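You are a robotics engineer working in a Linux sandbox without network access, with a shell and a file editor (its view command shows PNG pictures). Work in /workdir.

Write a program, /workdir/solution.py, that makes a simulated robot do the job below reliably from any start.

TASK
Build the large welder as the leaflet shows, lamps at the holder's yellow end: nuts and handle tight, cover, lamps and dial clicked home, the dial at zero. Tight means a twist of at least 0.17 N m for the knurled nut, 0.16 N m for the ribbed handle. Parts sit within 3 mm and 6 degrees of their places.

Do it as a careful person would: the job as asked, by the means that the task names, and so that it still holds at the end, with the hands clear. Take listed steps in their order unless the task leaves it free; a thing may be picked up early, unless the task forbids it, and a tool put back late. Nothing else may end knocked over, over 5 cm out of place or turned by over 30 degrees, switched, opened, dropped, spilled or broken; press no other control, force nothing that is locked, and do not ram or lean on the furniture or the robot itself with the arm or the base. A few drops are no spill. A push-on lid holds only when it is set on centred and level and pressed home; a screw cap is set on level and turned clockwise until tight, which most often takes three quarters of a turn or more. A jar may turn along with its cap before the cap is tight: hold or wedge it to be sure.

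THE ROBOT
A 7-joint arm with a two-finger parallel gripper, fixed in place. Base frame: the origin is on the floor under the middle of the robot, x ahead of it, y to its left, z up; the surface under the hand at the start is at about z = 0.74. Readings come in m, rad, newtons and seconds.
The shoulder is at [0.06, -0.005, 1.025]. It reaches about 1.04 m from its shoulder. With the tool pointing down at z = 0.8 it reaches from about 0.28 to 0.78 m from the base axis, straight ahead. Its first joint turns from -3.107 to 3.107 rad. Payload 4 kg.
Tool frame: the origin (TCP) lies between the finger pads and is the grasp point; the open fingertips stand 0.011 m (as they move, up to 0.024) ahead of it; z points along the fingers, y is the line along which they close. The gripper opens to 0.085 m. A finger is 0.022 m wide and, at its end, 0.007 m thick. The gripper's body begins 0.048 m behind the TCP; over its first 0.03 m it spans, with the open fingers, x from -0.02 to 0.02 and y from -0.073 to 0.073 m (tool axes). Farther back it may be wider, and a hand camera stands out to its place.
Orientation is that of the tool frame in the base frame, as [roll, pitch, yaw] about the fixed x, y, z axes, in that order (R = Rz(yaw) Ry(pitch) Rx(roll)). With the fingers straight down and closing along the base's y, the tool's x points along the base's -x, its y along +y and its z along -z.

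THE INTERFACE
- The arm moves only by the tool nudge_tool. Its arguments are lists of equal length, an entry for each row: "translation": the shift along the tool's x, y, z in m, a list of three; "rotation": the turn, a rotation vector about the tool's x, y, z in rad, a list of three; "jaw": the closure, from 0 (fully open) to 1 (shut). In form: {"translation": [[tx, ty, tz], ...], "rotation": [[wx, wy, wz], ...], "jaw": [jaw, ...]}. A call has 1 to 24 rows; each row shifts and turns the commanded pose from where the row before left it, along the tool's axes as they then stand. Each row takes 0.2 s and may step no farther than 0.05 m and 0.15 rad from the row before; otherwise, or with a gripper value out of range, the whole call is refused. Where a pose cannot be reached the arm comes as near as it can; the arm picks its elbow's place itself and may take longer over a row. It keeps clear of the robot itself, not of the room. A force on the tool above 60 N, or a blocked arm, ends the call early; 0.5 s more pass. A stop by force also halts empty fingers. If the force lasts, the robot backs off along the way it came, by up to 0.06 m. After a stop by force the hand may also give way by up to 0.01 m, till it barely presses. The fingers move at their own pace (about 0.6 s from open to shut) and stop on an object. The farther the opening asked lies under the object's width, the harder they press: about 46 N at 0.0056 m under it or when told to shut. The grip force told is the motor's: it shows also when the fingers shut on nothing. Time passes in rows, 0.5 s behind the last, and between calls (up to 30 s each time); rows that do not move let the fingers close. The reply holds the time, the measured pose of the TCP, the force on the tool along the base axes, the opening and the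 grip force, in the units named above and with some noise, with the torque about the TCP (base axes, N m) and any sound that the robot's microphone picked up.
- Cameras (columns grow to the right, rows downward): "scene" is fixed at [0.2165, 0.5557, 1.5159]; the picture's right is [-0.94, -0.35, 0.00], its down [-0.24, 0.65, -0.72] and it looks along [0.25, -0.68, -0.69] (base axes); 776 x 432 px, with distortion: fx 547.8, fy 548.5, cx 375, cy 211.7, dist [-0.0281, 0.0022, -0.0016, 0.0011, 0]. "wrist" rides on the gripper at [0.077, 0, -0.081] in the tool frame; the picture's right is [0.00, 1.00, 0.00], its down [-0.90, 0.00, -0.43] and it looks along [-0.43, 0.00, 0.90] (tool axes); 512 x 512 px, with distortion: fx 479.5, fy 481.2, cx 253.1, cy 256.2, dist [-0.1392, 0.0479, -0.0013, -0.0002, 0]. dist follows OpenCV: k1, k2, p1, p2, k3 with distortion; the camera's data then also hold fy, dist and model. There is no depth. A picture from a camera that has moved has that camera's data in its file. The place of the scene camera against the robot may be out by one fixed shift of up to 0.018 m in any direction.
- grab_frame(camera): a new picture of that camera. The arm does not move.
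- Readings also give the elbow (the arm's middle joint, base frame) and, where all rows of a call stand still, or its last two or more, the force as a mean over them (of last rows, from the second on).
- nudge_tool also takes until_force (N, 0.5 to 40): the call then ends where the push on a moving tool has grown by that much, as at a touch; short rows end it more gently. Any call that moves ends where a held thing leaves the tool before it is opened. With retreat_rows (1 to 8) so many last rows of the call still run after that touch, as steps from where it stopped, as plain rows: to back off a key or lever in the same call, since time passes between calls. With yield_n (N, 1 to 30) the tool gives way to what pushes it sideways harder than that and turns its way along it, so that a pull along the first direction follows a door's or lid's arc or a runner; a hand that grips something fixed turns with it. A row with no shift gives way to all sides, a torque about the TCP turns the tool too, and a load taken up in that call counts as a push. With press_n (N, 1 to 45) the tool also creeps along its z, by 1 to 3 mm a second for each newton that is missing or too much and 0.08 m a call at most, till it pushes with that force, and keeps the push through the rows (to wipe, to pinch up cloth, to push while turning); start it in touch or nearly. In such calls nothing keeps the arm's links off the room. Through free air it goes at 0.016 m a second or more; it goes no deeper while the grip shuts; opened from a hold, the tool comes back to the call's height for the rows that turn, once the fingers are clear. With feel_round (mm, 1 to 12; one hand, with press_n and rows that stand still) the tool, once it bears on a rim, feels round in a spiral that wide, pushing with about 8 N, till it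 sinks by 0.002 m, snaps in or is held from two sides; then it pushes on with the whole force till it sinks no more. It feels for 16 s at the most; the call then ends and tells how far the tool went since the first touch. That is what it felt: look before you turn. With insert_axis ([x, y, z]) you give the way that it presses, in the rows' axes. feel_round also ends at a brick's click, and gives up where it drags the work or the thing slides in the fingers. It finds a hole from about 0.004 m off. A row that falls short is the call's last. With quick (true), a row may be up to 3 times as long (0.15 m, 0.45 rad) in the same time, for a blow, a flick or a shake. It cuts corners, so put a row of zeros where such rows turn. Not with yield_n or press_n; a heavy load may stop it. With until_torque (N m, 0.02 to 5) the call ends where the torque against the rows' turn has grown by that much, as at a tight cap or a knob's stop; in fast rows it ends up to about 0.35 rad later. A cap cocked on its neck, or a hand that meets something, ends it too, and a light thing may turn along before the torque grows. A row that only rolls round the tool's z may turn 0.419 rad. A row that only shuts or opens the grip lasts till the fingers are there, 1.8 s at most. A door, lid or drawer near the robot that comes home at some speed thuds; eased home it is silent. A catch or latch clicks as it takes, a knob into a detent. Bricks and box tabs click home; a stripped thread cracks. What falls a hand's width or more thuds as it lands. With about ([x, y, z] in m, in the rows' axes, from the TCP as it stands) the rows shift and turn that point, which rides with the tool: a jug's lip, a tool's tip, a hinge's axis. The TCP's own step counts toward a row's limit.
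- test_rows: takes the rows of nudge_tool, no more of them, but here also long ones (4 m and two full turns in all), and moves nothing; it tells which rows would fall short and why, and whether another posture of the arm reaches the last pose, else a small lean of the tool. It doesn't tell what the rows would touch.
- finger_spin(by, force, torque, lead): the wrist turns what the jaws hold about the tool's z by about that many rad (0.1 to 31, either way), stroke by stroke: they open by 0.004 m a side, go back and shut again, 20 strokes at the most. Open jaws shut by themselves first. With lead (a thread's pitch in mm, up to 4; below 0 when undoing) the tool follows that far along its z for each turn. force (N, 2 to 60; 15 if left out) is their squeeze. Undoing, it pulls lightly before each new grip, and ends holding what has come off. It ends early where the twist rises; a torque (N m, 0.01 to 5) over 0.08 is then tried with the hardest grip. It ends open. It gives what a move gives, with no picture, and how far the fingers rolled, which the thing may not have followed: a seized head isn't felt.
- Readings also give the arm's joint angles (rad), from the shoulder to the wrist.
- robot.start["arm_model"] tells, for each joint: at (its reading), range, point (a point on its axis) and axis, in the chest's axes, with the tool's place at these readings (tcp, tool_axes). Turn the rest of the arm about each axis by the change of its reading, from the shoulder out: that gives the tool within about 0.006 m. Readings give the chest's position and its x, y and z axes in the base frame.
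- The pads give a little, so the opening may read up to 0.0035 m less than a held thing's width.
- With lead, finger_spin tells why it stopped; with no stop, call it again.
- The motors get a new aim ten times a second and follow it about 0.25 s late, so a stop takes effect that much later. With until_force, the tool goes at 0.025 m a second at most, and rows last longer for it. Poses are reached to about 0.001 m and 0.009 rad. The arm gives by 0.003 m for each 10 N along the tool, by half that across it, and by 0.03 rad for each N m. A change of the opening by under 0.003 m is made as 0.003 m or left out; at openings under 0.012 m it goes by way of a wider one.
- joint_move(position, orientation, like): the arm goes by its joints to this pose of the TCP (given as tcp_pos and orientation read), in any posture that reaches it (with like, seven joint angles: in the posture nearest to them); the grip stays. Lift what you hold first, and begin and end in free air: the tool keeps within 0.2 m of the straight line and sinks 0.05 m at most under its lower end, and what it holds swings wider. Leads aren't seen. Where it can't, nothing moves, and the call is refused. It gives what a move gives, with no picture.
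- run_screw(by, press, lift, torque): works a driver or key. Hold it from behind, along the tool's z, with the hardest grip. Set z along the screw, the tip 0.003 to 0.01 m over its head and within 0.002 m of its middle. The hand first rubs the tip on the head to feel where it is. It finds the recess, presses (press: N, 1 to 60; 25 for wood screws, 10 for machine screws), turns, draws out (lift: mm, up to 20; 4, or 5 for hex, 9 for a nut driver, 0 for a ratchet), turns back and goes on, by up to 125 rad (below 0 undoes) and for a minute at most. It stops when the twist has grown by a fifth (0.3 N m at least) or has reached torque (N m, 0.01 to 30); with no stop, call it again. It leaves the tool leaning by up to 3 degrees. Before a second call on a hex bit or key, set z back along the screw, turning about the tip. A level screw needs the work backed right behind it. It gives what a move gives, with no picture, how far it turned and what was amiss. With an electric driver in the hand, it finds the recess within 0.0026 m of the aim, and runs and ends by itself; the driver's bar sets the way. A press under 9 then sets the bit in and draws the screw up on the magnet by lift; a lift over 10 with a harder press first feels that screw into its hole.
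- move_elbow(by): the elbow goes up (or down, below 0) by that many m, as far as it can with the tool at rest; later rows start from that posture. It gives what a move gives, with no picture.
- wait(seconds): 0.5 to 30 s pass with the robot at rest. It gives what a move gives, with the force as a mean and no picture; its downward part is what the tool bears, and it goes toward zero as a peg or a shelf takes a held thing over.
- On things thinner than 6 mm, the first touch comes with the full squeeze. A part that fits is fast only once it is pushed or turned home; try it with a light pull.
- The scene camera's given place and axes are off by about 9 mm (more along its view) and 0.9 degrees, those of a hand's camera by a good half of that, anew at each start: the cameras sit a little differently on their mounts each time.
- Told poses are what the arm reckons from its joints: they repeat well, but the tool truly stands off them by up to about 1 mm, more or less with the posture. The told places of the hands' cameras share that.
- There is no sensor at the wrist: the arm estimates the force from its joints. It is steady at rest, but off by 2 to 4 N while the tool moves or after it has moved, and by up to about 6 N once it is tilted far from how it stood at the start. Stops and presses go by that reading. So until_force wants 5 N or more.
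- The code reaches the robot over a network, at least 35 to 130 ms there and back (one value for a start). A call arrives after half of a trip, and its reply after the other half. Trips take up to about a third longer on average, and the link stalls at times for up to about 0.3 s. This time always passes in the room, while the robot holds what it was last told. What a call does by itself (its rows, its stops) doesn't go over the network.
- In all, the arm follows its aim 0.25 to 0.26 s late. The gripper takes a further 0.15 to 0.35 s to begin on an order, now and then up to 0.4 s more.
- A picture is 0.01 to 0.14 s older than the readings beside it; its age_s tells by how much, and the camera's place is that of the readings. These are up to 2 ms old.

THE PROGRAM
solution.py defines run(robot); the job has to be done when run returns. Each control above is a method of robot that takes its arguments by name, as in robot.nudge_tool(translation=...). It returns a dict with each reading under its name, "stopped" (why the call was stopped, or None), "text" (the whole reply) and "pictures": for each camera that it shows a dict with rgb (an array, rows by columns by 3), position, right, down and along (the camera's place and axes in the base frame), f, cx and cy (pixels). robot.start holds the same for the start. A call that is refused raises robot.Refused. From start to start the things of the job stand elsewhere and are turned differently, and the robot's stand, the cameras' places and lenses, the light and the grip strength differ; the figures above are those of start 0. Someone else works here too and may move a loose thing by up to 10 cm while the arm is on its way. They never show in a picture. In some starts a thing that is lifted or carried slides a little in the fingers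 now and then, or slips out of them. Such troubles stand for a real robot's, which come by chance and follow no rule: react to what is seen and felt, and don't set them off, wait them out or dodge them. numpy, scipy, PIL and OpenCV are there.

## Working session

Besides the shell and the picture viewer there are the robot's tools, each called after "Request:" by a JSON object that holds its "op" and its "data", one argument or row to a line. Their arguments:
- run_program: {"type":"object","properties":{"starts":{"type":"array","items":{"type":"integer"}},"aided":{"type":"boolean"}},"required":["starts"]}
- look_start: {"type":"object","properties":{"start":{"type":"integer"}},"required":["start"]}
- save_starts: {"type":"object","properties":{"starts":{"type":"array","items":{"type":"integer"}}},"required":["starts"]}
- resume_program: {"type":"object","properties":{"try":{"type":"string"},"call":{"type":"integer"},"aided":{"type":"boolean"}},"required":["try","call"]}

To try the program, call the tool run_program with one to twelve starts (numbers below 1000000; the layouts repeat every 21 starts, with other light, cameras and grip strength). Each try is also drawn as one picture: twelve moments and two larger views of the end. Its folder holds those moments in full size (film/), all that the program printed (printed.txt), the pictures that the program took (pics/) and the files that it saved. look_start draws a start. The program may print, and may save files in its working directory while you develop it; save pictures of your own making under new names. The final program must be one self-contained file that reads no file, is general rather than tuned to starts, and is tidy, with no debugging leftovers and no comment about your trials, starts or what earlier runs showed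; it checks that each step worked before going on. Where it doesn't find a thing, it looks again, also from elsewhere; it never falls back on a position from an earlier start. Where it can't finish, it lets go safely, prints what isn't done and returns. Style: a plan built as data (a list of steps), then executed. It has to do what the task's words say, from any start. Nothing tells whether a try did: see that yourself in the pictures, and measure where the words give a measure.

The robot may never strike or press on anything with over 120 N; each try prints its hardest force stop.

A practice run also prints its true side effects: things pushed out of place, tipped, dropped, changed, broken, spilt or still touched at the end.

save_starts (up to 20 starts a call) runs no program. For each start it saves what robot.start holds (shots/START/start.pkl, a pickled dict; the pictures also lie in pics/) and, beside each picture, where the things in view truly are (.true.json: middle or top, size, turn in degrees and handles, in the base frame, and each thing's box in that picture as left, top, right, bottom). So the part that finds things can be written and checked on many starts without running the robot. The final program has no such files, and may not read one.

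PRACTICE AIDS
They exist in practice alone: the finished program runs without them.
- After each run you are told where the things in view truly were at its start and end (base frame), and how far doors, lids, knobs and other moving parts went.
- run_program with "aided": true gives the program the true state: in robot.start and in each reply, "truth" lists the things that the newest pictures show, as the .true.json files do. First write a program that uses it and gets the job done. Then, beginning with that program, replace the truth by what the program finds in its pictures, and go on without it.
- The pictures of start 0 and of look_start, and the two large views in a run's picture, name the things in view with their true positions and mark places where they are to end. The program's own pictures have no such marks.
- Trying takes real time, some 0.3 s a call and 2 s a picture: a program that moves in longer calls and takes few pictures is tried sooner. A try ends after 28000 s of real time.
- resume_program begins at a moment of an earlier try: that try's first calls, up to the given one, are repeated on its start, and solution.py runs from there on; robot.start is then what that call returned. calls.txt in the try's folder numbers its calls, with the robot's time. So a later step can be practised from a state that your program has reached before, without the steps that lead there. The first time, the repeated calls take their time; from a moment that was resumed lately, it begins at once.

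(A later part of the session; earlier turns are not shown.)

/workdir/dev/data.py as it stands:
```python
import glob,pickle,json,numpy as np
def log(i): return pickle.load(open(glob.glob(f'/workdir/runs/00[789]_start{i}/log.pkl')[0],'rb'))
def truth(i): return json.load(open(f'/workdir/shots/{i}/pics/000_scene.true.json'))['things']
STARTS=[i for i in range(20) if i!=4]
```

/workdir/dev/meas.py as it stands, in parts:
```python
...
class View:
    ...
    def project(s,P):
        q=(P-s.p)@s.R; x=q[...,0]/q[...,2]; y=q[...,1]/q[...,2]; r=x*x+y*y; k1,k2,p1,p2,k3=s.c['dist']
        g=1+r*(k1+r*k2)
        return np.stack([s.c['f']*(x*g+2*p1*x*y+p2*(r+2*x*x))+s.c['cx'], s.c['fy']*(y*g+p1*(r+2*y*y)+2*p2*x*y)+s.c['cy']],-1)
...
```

View /workdir/view/a.png

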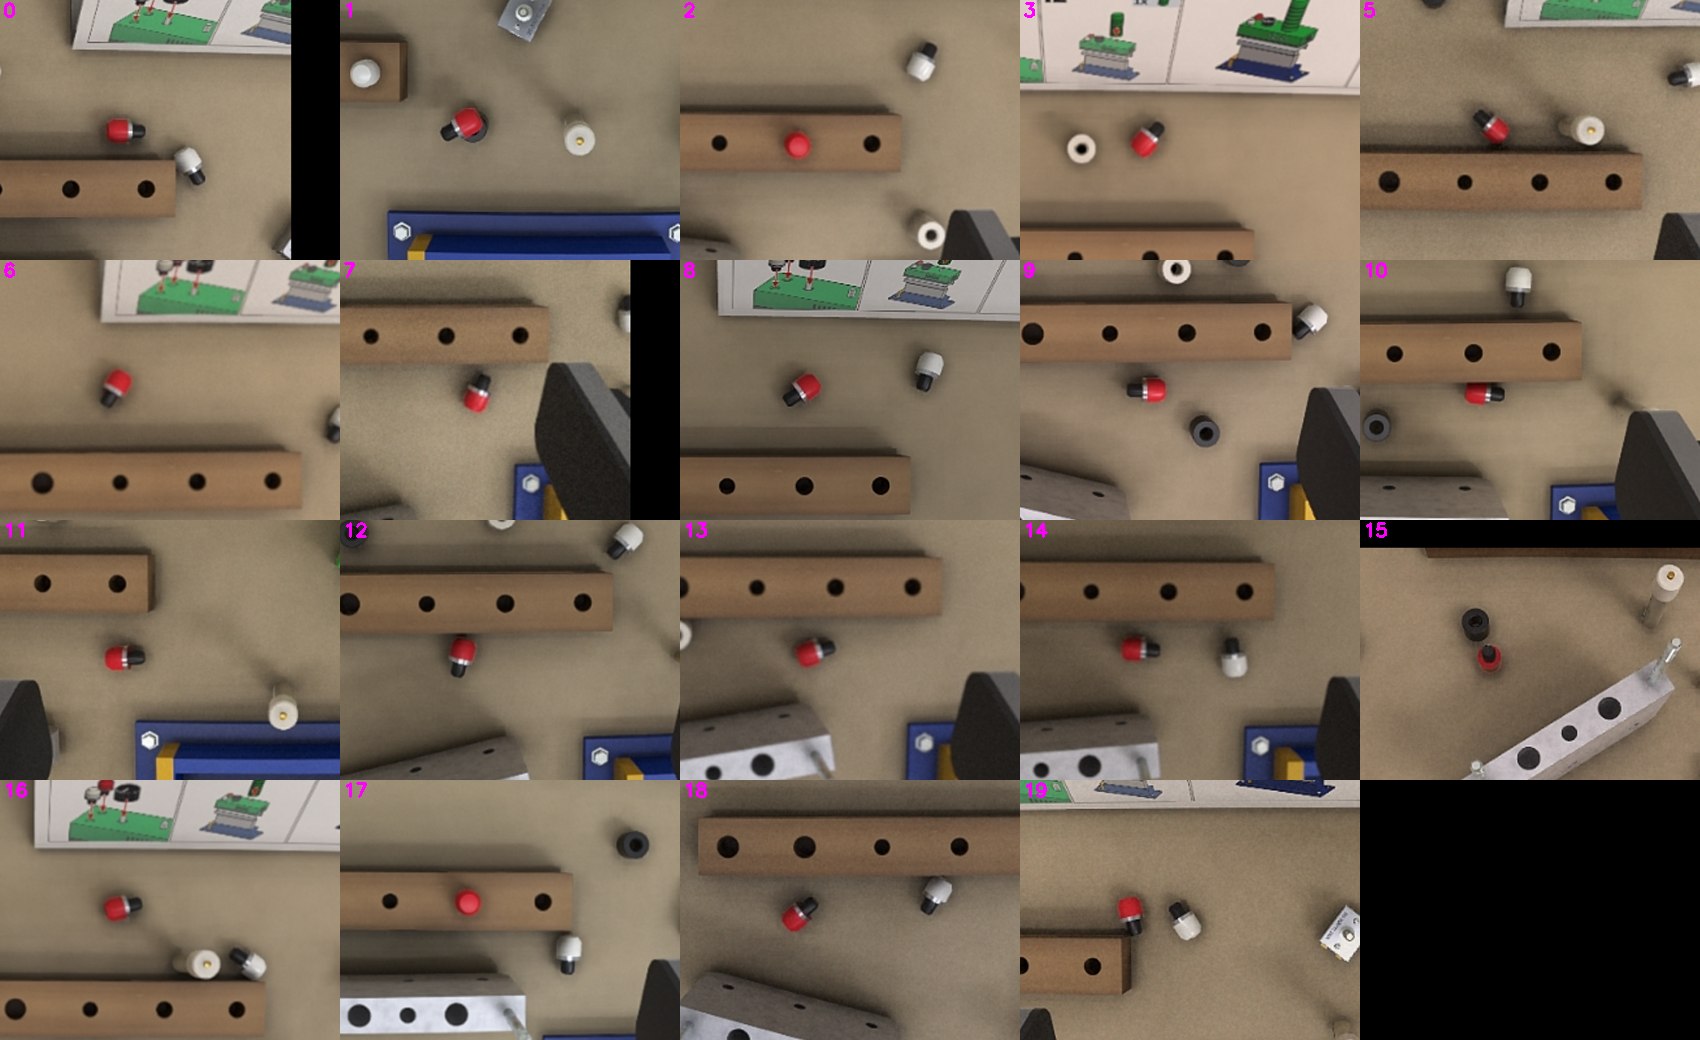

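View /workdir/view/b.png

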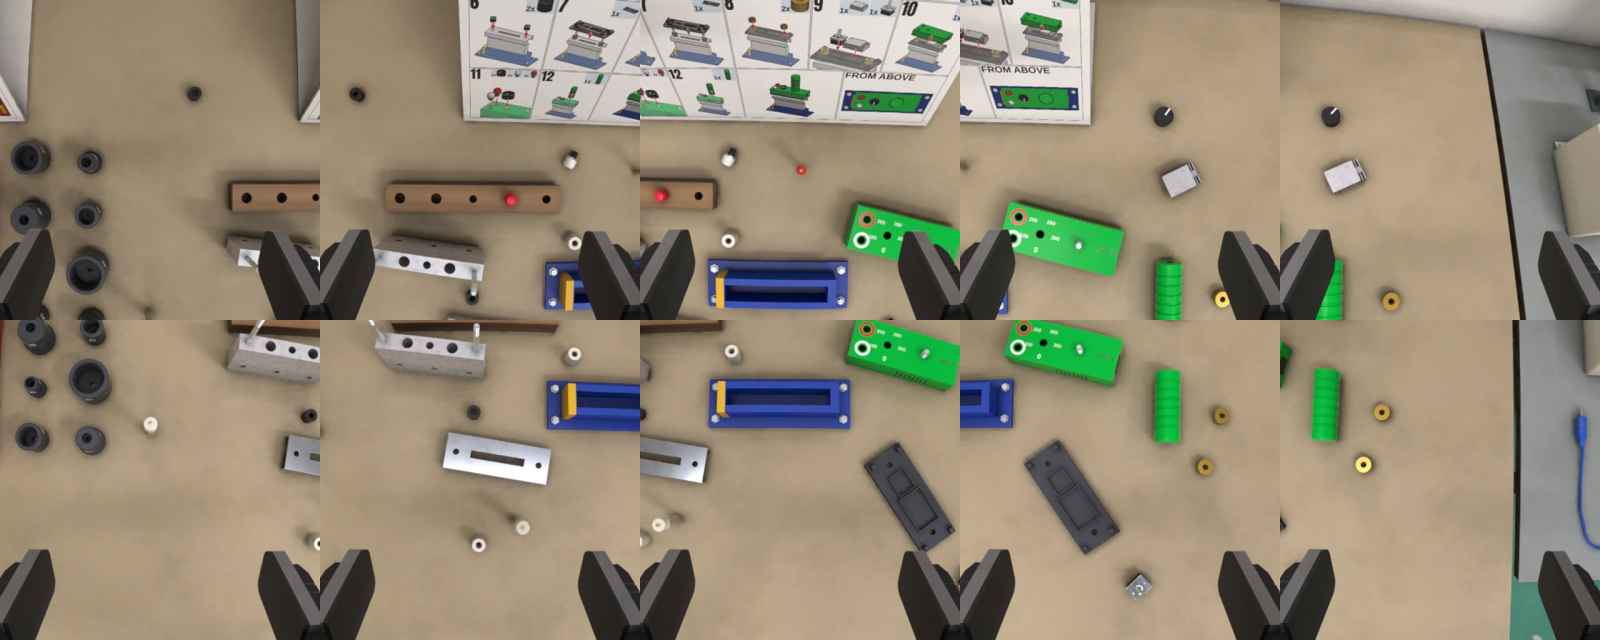

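```bash
cd /workdir/dev
python3 - <<'E'
import cv2,numpy as np,pickle
from data import *
from meas import View
for i in STARTS[::2]:
    o=[]
    for l in log(i):
        f=np.log(l['cam']['rgb'][::4,::4].reshape(-1,3)+8.); a=f[:,0]-f[:,1]; b=f[:,2]-f[:,1]
        m=(a>0.0)&(a<.28)&(b<-.08)&(b>-.42); o.append([np.median(f[m].mean(1)),np.median(a[m]),np.median(b[m]),m.mean()])
    o=np.array(o); print(i,o.mean(0).round(3),o.std(0).round(3),o[:,0].min().round(2),o[:,0].max().round(2))
L=pickle.load(open('/workdir/runs/005_start0/log.pkl','rb')); D=np.load('D006.npy'); ims=[]
for k in (0,2,5):
    l=L[k]; v=View(l['cam'],D); w=l['w']*1000; tip=11+np.sqrt(56.85**2-(w/2-5.3)**2)-43.1
    im=cv2.resize((255*(l['cam']['rgb'][256:,:,::-1]/255.)**.55).astype(np.uint8),None,fx=1.25,fy=1.25)
    for s in (-1,1):
        C=np.array([[x,s*y,z] for x in (-11,11) for y in (w/2,w/2+7) for z in (tip,tip-37.5)])/1000
        u=(v.project(C@l['R'].T+l['p'])-[0,256])*1.25
        for a in range(8):
            for b in (1,2,4):
                if a&b==0: cv2.line(im,tuple(u[a].round().astype(int)),tuple(u[a|b].round().astype(int)),(255,0,255),1)
    ims.append(im)
cv2.imwrite('/workdir/view/a.png',np.hstack(ims))
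E
```

```text
0 [ 4.979  0.105 -0.184  0.702] [0.069 0.002 0.005 0.084] 4.88 5.09
2 [ 5.025  0.11  -0.186  0.715] [0.055 0.002 0.004 0.095] 4.92 5.09
5 [ 4.952  0.122 -0.193  0.735] [0.047 0.002 0.005 0.096] 4.86 5.02
7 [ 4.976  0.095 -0.193  0.736] [0.065 0.002 0.004 0.088] 4.84 5.07
9 [ 4.955  0.132 -0.179  0.695] [0.062 0.002 0.004 0.111] 4.86 5.08
11 [ 4.92   0.11  -0.205  0.756] [0.058 0.002 0.005 0.089] 4.82 5.04
13 [ 4.919  0.108 -0.181  0.717] [0.064 0.002 0.005 0.105] 4.84 5.07
15 [ 4.934  0.144 -0.2    0.715] [0.076 0.002 0.005 0.099] 4.79 5.06
17 [ 4.969  0.084 -0.169  0.681] [0.065 0.001 0.004 0.107] 4.84 5.09
19 [ 4.877  0.13  -0.205  0.744] [0.055 0.002 0.004 0.093] 4.79 4.99
```

View /workdir/view/a.png

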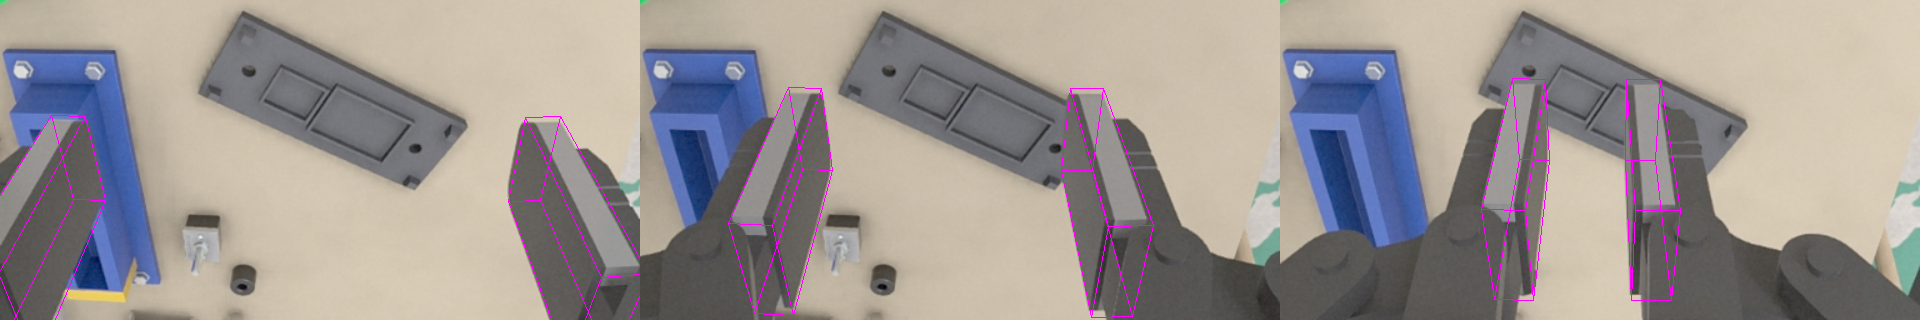

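```bash
cd /workdir; ls -la . dev view runs | head -150
```

```text
.:
total 48
drwxr-xr-x  8 agent agent 4096 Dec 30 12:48 .
drwxr-xr-x 22 root  root  4096 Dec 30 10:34 ..
drwxr-xr-x  2 agent agent 4096 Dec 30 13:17 dev
drwxr-xr-x  2 agent agent 4096 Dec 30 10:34 pics
drwxr-xr-x 28 agent agent 4096 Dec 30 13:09 runs
drwxr-xr-x 22 agent agent 4096 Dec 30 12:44 shots
-rw-r--r--  1 agent agent 4772 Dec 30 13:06 solution.py
drwxr-xr-x  3 agent agent 4096 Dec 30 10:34 start0
drwxr-xr-x  2 agent agent 4096 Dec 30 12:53 view

dev:
total 72
drwxr-xr-x 2 agent agent 4096 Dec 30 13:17 .
drwxr-xr-x 8 agent agent 4096 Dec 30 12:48 ..
-rw-r--r-- 1 agent agent  176 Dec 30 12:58 D004.npy
-rw-r--r-- 1 agent agent  176 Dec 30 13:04 D006.npy
-rw-r--r-- 1 agent agent 2144 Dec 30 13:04 calib0.py
-rw-r--r-- 1 agent agent  268 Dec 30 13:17 data.py
-rw-r--r-- 1 agent agent  831 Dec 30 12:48 e1.py
-rw-r--r-- 1 agent agent 1804 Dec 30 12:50 e2.py
-rw-r--r-- 1 agent agent 2680 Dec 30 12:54 e3.py
-rw-r--r-- 1 agent agent 2184 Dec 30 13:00 e4.py
-rw-r--r-- 1 agent agent 1341 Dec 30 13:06 e5.py
-rw-r--r-- 1 agent agent 2900 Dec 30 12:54 lib0.py
-rw-r--r-- 1 agent agent 3431 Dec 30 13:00 lib1.py
-rw-r--r-- 1 agent agent 2089 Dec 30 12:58 m1.py
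-rw-r--r-- 1 agent agent 3297 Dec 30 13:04 m2.py
-rw-r--r-- 1 agent agent 4782 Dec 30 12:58 meas.py
-rw-r--r-- 1 agent agent  909 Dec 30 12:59 rel.py

runs:
total 112
drwxr-xr-x 28 agent agent 4096 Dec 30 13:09 .
drwxr-xr-x  8 agent agent 4096 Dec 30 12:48 ..
drwxr-xr-x  3 agent agent 4096 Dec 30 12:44 002_start1
drwxr-xr-x  4 agent agent 4096 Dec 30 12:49 003_start0
drwxr-xr-x  4 agent agent 4096 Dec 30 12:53 004_start0
drwxr-xr-x  4 agent agent 4096 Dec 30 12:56 005_start0
drwxr-xr-x  4 agent agent 4096 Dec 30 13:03 006_start0
drwxr-xr-x  4 agent agent 4096 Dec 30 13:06 007_start0
drwxr-xr-x  4 agent agent 4096 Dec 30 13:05 007_start1
drwxr-xr-x  4 agent agent 4096 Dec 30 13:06 007_start15
drwxr-xr-x  4 agent agent 4096 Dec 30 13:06 007_start2
drwxr-xr-x  4 agent agent 4096 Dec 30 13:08 008_start1
drwxr-xr-x  4 agent agent 4096 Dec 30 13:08 008_start10
drwxr-xr-x  4 agent agent 4096 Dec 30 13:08 008_start11
drwxr-xr-x  4 agent agent 4096 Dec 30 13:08 008_start12
drwxr-xr-x  4 agent agent 4096 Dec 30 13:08 008_start13
drwxr-xr-x  4 agent agent 4096 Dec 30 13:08 008_start3
drwxr-xr-x  4 agent agent 4096 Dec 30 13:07 008_start4
drwxr-xr-x  4 agent agent 4096 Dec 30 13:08 008_start5
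drwxr-xr-x  4 agent agent 4096 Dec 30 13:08 008_start6
drwxr-xr-x  4 agent agent 4096 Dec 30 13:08 008_start7
drwxr-xr-x  4 agent agent 4096 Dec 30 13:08 008_start8
drwxr-xr-x  4 agent agent 4096 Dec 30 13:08 008_start9
drwxr-xr-x  4 agent agent 4096 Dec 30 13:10 009_start14
drwxr-xr-x  4 agent agent 4096 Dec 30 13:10 009_start16
drwxr-xr-x  4 agent agent 4096 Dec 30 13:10 009_start17
drwxr-xr-x  4 agent agent 4096 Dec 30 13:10 009_start18
drwxr-xr-x  4 agent agent 4096 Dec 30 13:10 009_start19

view:
total 19580
drwxr-xr-x 2 agent agent    4096 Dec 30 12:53 .
drwxr-xr-x 8 agent agent    4096 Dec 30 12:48 ..
-rw-r--r-- 1 agent agent  726493 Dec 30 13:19 a.png
-rw-r--r-- 1 agent agent 1273499 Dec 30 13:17 b.png
-rw-r--r-- 1 agent agent 3013984 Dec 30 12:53 c.png
-rw-r--r-- 1 agent agent 1744795 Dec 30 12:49 l0.png
-rw-r--r-- 1 agent agent 1752580 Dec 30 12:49 l1.png
-rw-r--r-- 1 agent agent 1538035 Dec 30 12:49 l2.png
-rw-r--r-- 1 agent agent 4929473 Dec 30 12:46 m0.png
-rw-r--r-- 1 agent agent 5052780 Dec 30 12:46 m1.png
```

```bash
cd /workdir; cat dev/lib1.py; cat dev/e5.py; cat dev/data.py; cat dev/meas.py
```

```text
import numpy as np, cv2, time, pickle
from scipy.spatial.transform import Rotation as Ro
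def turn(v): return Ro.from_rotvec(v).as_matrix()
def Rz(a): return turn([0,0,a])
def Ry(a): return turn([0,a,0])
def pose(R,p):
    T=np.eye(4); T[:3,:3]=R; T[:3,3]=p; return T
def down(yaw): return Rz(yaw)@np.diag([1.,-1,-1])   # yaw: side on which the camera is
def shifted(T,d):
    T=T.copy(); T[:3,3]+=d; return T
def wrap(a): return (a+np.pi)%(2*np.pi)-np.pi
SH=np.array([0.06,0,1.025]); L1,L2,L3=0.4208,0.3143,0.3095
CAM=pose(Ro.from_matrix(np.array([[0,1,0],[-0.903,0,-0.43],[-0.43,0,0.903]]).T).as_matrix(),[0.077,0,-0.081])
def ik(T):
    R=T[:3,:3]; w=T[:3,3]-R[:,2]*L3-SH; d=np.linalg.norm(w)
    c=(d*d-L1*L1-L2*L2)/(2*L1*L2)
    if abs(c)>0.98: return None
    q4=np.arccos(c); q1=np.arctan2(w[1],w[0])
    q2=np.arctan2(np.hypot(w[0],w[1]),w[2])-np.arctan2(L2*np.sin(q4),L1+L2*c)
    M=(Rz(q1)@Ry(q2+q4)).T@R@Rz(np.pi)
    q6=np.arccos(np.clip(M[2,2],-1,1)); q5=-np.arctan2(M[1,2],M[0,2]); q7=-np.arctan2(M[2,1],-M[2,0])
    return np.array([q1,q2,0,q4,q5,q6,q7])
def okq(q): return q is not None and q[3]<2.45 and q[5]<1.98 and abs(q[6])<2.7 and abs(q[4])<2.6
def split(R):
    z=R[:,2]; ax=np.cross([0,0,-1.],z); s=np.linalg.norm(ax); lean=ax/max(s,1e-9)*np.arctan2(s,-z[2])
    x=turn(-lean)@R[:,0]; return lean,np.arctan2(x[1],x[0])
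def aim(eye,at,yaw):
    d=np.array(at)-eye; d/=np.linalg.norm(d); r=down(yaw)[:,1]; r=r-d*(r@d); r/=np.linalg.norm(r)
    return pose(np.array([r,np.cross(d,r),d]).T,eye)@np.linalg.inv(CAM)
class Arm:
    def __init__(s,robot):
        s.r=robot; s.last=robot.start; s.jaw=0.0; s.aim=s.T; s.log=[]
    @property
    def T(s): return pose(Ro.from_euler('xyz',s.last['orientation']).as_matrix(),s.last['tcp_pos'])
    @property
    def q(s): return s.last['joint angles']
    def err(s,T): return np.round((s.T[:3,3]-T[:3,3])*1000,1),np.round(1000*Ro.from_matrix(s.T[:3,:3]@T[:3,:3].T).as_rotvec())
    def path(s,A,B,step=0.048,ang=0.145):
        la,ya=split(A[:3,:3]); lb,yb=split(B[:3,:3])
        aa,ab=[np.arctan2(T[1,3],T[0,3]-.06) for T in (A,B)]
        ya=aa+wrap(ya-aa); yb=ab+wrap(yb-ab)
        n=int(max(1,np.ceil(np.linalg.norm(B[:3,3]-A[:3,3])/step),np.ceil(1.08*np.hypot(np.linalg.norm(la-lb)*1.1,yb-ya)/ang)))
        return [pose(turn(la+(lb-la)*t)@down(ya+(yb-ya)*t),A[:3,3]+(B[:3,3]-A[:3,3])*t) for t in np.arange(1,n+1)/n]
    def follow(s,P,**kw):
        for i in range(0,len(P),24):
            Q=[s.aim]+P[i:i+24]; D=[np.linalg.inv(a)@b for a,b in zip(Q,Q[1:])]
            s.last=s.r.nudge_tool(translation=[d[:3,3].tolist() for d in D],rotation=[Ro.from_matrix(d[:3,:3]).as_rotvec().tolist() for d in D],jaw=[float(s.jaw)]*len(D),**kw)
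            s.aim=Q[-1]
            if s.last['stopped'] or np.linalg.norm(s.T[:3,3]-s.aim[:3,3])>0.005:
                print('STOP',s.last['stopped'],s.err(s.aim),s.q); s.aim=s.T; return False
        return True
    def go(s,*Ts,rest=0,step=0.048,**kw):
        P=[];A=s.aim
        for T in Ts: P+=s.path(A,T,step); A=T
        return s.follow(P+[A]*rest,**kw)
    def jm(s,T):
        s.last=s.r.joint_move(position=T[:3,3].tolist(),orientation=Ro.from_matrix(T[:3,:3]).as_euler('xyz').tolist(),like=ik(T).tolist()); s.aim=T
    def shot(s,name,cam='wrist'):
        g=s.r.grab_frame(camera=cam); c=g['pictures'][cam]
        s.log.append(dict(name=name,cam=c,T=s.T,truth=g.get('truth'),q=s.q,w=s.last['gripper_width']))
def run(robot):
    A=Arm(robot); t0=time.time()
    c=robot.start['pictures']['scene']; im=c['rgb'].astype(float)
    m=((im[...,2]>1.8*im[...,0])&(im[...,2]>1.5*im[...,1])&(im[...,2]>30)).astype(np.uint8)
    n,lab,st,ce=cv2.connectedComponentsWithStats(m); u,v=ce[1+np.argmax(st[1:,4])]
    r=c['along']+c['right']*(u-c['cx'])/c['f']+c['down']*(v-c['cy'])/c['f']; H=c['position']+r*(0.76-c['position'][2])/r[2]
    first=True
    for dx,ys in ((-0.11,(-.44,-.22,0,.22,.44)),(0.17,(.44,.22,0,-.22,-.44))):
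        for dy in ys:
            at=H+[dx,dy,-.02]; e=at-SH; e[2]=0; e*=min(1,0.75/np.linalg.norm(e))
            while True:
                eye=SH+e; eye[2]=1.15; T=aim(eye,at,0.0); q=ik(T)
                if q is not None and q[3]>0.5: break
                e*=0.98
            A.go(T,rest=1)
            if abs(A.q[2])>0.35: A.jm(T)
            A.shot('survey')
    for tilt,yaw in [(0.6,-2.2),(0.44,-1.57),(0.0,0),(0.6,0),(0.44,1.57),(0.6,2.2)]:
        d=np.array([-np.cos(yaw)*np.sin(tilt),-np.sin(yaw)*np.sin(tilt),-np.cos(tilt)])
        T=aim(H-d*0.26,H,yaw+0.0)
        if not okq(ik(T)): print('bad',tilt,yaw,ik(T))
        if yaw==-2.2: A.go(shifted(T,[0,0,.08]),T,rest=2)
        else: A.go(T,rest=2)
        A.shot('calib')
    print(H,A.last['t'],time.time()-t0,t0%10000)
    pickle.dump(A.log,open('log.pkl','wb'))
import glob,pickle,json,numpy as np
def log(i): return pickle.load(open(glob.glob(f'/workdir/runs/00[789]_start{i}/log.pkl')[0],'rb'))
def truth(i): return json.load(open(f'/workdir/shots/{i}/pics/000_scene.true.json'))['things']
STARTS=[i for i in range(20) if i!=4]
import numpy as np, cv2, pickle, sys
from scipy.spatial.transform import Rotation as Ro
from scipy.ndimage import map_coordinates
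from calib0 import axes
class View:
    def __init__(s,c,D):
        R=axes(c); s.R=R@Ro.from_rotvec(D[:3]).as_matrix(); s.p=c['position']+R@D[3:]
        s.c=c; s.rgb=c['rgb']; s.img=cv2.GaussianBlur(c['rgb'].astype(np.float32),(0,0),0.6)
    def project(s,P):
        q=(P-s.p)@s.R; x=q[...,0]/q[...,2]; y=q[...,1]/q[...,2]; r=x*x+y*y; k1,k2,p1,p2,k3=s.c['dist']
        g=1+r*(k1+r*k2)
        return np.stack([s.c['f']*(x*g+2*p1*x*y+p2*(r+2*x*x))+s.c['cx'], s.c['fy']*(y*g+p1*(r+2*y*y)+2*p2*x*y)+s.c['cy']],-1)
def seg(a,b,n=14):
    a=np.array(a,float);b=np.array(b,float);t=((np.arange(n)+.5)/n*.84+.08)[:,None]; return a+(b-a)*t,np.tile((b-a)/np.linalg.norm(b-a),(n,1))
def ring(x,y,z,r,n=28):
    a=np.arange(n)*2*np.pi/n; return np.c_[x+r*np.cos(a),y+r*np.sin(a),z+0*a],np.c_[-np.sin(a),np.cos(a),0*a]
def rect(x0,x1,y0,y1,z):
    c=[(x0,y0,z),(x1,y0,z),(x1,y1,z),(x0,y1,z)]; return [seg(c[i],c[(i+1)%4]) for i in range(4)]
def edges(m,eye):
    E=[]
    for k,*a in m:
        if k=='box':
            x0,x1,y0,y1,z0,z1=a; E+=rect(x0,x1,y0,y1,z0)+rect(x0,x1,y0,y1,z1)+[seg((x,y,z0),(x,y,z1),6) for x in (x0,x1) for y in (y0,y1)]
        if k=='cyl':
            x,y,r,z0,z1=a; E+=[ring(x,y,z0,r),ring(x,y,z1,r)]
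            d=np.hypot(eye[0]-x,eye[1]-y); b=np.arctan2(eye[1]-y,eye[0]-x); c=np.arccos(min(1,r/d))
            for t in (b+c,b-c): E.append(seg((x+r*np.cos(t),y+r*np.sin(t),z0),(x+r*np.cos(t),y+r*np.sin(t),z1),10))
        if k=='ring': E.append(ring(*a))
        if k=='rect': E+=rect(*a)
        if k=='seg': E.append(seg(*a))
    return np.vstack([e[0] for e in E]),np.vstack([e[1] for e in E])
def blocked(m,P,eye,e=0.1):
    d=eye-P; d=np.where(abs(d)<1e-9,1e-9,d); out=np.zeros(len(P),bool)
    for k,*a in m:
        if k=='box':
            lo=(np.array(a[0::2])+e-P)/d; hi=(np.array(a[1::2])-e-P)/d
            t0=np.minimum(lo,hi).max(1); t1=np.maximum(lo,hi).min(1)
        elif k=='cyl':
            x,y,r,z0,z1=a; q=P[:,:2]-(x,y); A=(d[:,:2]**2).sum(1); B=(q*d[:,:2]).sum(1); C=(q*q).sum(1)-(r-e)**2
            s=np.sqrt(np.maximum(B*B-A*C,0)); lo=(z0+e-P[:,2])/d[:,2]; hi=(z1-e-P[:,2])/d[:,2]
            t0=np.maximum((-B-s)/A,np.minimum(lo,hi)); t1=np.minimum((-B+s)/A,np.maximum(lo,hi))
        else: continue
        out|=t1>np.maximum(t0,0)+1e-7
    return out
def posef(d):
    R=Ro.from_euler('ZY',[d['yaw'],d.get('pitch',0)],degrees=True).as_matrix(); return R,np.array([d['x'],d['y'],d.get('z',740)])
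def proj(f,d,v):
    R,t=posef(d); eye=R.T@(v.p*1000-t); m=f(**d); P,T=edges(m,eye)
    uv=v.project((P@R.T+t)/1000); tt=v.project(((P+T*.1)@R.T+t)/1000)-uv
    return uv,tt,m,P,eye
def fit(f,d,views,fixed=(),sig=(6,5,4,3,2,1.5,1,1,.8,.8),prior=3.):
    d=dict(d); keys=[k for k in d if k not in fixed]; d0=dict(d)
    for sg in sig:
        H=np.eye(len(keys))/prior**2; g=np.array([d0[k]-d[k] for k in keys])/prior**2
        for v in views:
            uv,tt,m,P,eye=proj(f,d,v); ln=np.linalg.norm(tt,axis=1); n=np.c_[-tt[:,1],tt[:,0]]/ln[:,None]
            ok=~blocked(m,P,eye)&(uv>4).all(1)&(uv<507).all(1)&~((uv[:,1]>345)&((uv[:,0]<90)|(uv[:,0]>400)))&(ln>0.03)
            s=np.arange(-3*sg-1,3*sg+1.01,.25); X=(uv[:,None]+n[:,None]*s[None,:,None]).astype(np.float32)
            pr=cv2.remap(v.img,X[...,0],X[...,1],cv2.INTER_CUBIC)
            G=np.linalg.norm(pr[:,4:]-pr[:,:-4],axis=2)/(pr[:,2:-2].mean(2)+30)*100; s=s[2:-2]
            pk=np.zeros_like(G); pk[:,1:-1]=(G[:,1:-1]>G[:,:-2])&(G[:,1:-1]>=G[:,2:])
            w=pk*G**2/(G**2+10**2)*np.exp(-s**2/2/sg**2); W=w.sum(1); r=(w*s).sum(1)/(W+1e-9); W=W/(W+.15)*ok/max(sg*.5,.5)**2
            J=np.array([((proj(f,{**d,k:d[k]+.01},v)[0]-uv)*n).sum(1)/.01 for k in keys]).T
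            H+=(J.T*W)@J; g+=J.T@(W*r)
        dx=np.linalg.solve(H,g)
        for k,x in zip(keys,dx): d[k]+=x
    sd=np.sqrt(np.diag(np.linalg.inv(H)))
    print(f.__name__,' '.join('%s=%.2f%s'%(k,d[k],'?' if s>.3 else '') for k,s in zip(keys,sd)))
    return d
def overlay(f,d,v,size=400):
    uv,tt,m,P,eye=proj(f,d,v); ok=~blocked(m,P,eye); c=(uv.min(0)+uv.max(0))/2; h=(uv.max(0)-uv.min(0)).max()*.56; k=size/2/h
    im=cv2.warpAffine(v.rgb[:,:,::-1],np.array([[k,0,size/2-k*c[0]],[0,k,size/2-k*c[1]]]),(size,size),flags=cv2.INTER_CUBIC)
    im=(255*(im/255.)**.7).astype(np.uint8)
    for p in (uv[ok]-c)*k+size/2: cv2.circle(im,(int(round(p[0])),int(round(p[1]))),0,(255,0,255),1); cv2.circle(im,(int(round(p[0]*16)),int(round(p[1]*16))),14,(255,0,255),-1,cv2.LINE_AA,4)
    return im
def sheet(ims,name,n=4):
    while len(ims)%n: ims=ims+[ims[0]*0]
    cv2.imwrite('/workdir/view/'+name,np.vstack([np.hstack(ims[i:i+n]) for i in range(0,len(ims),n)]))
```

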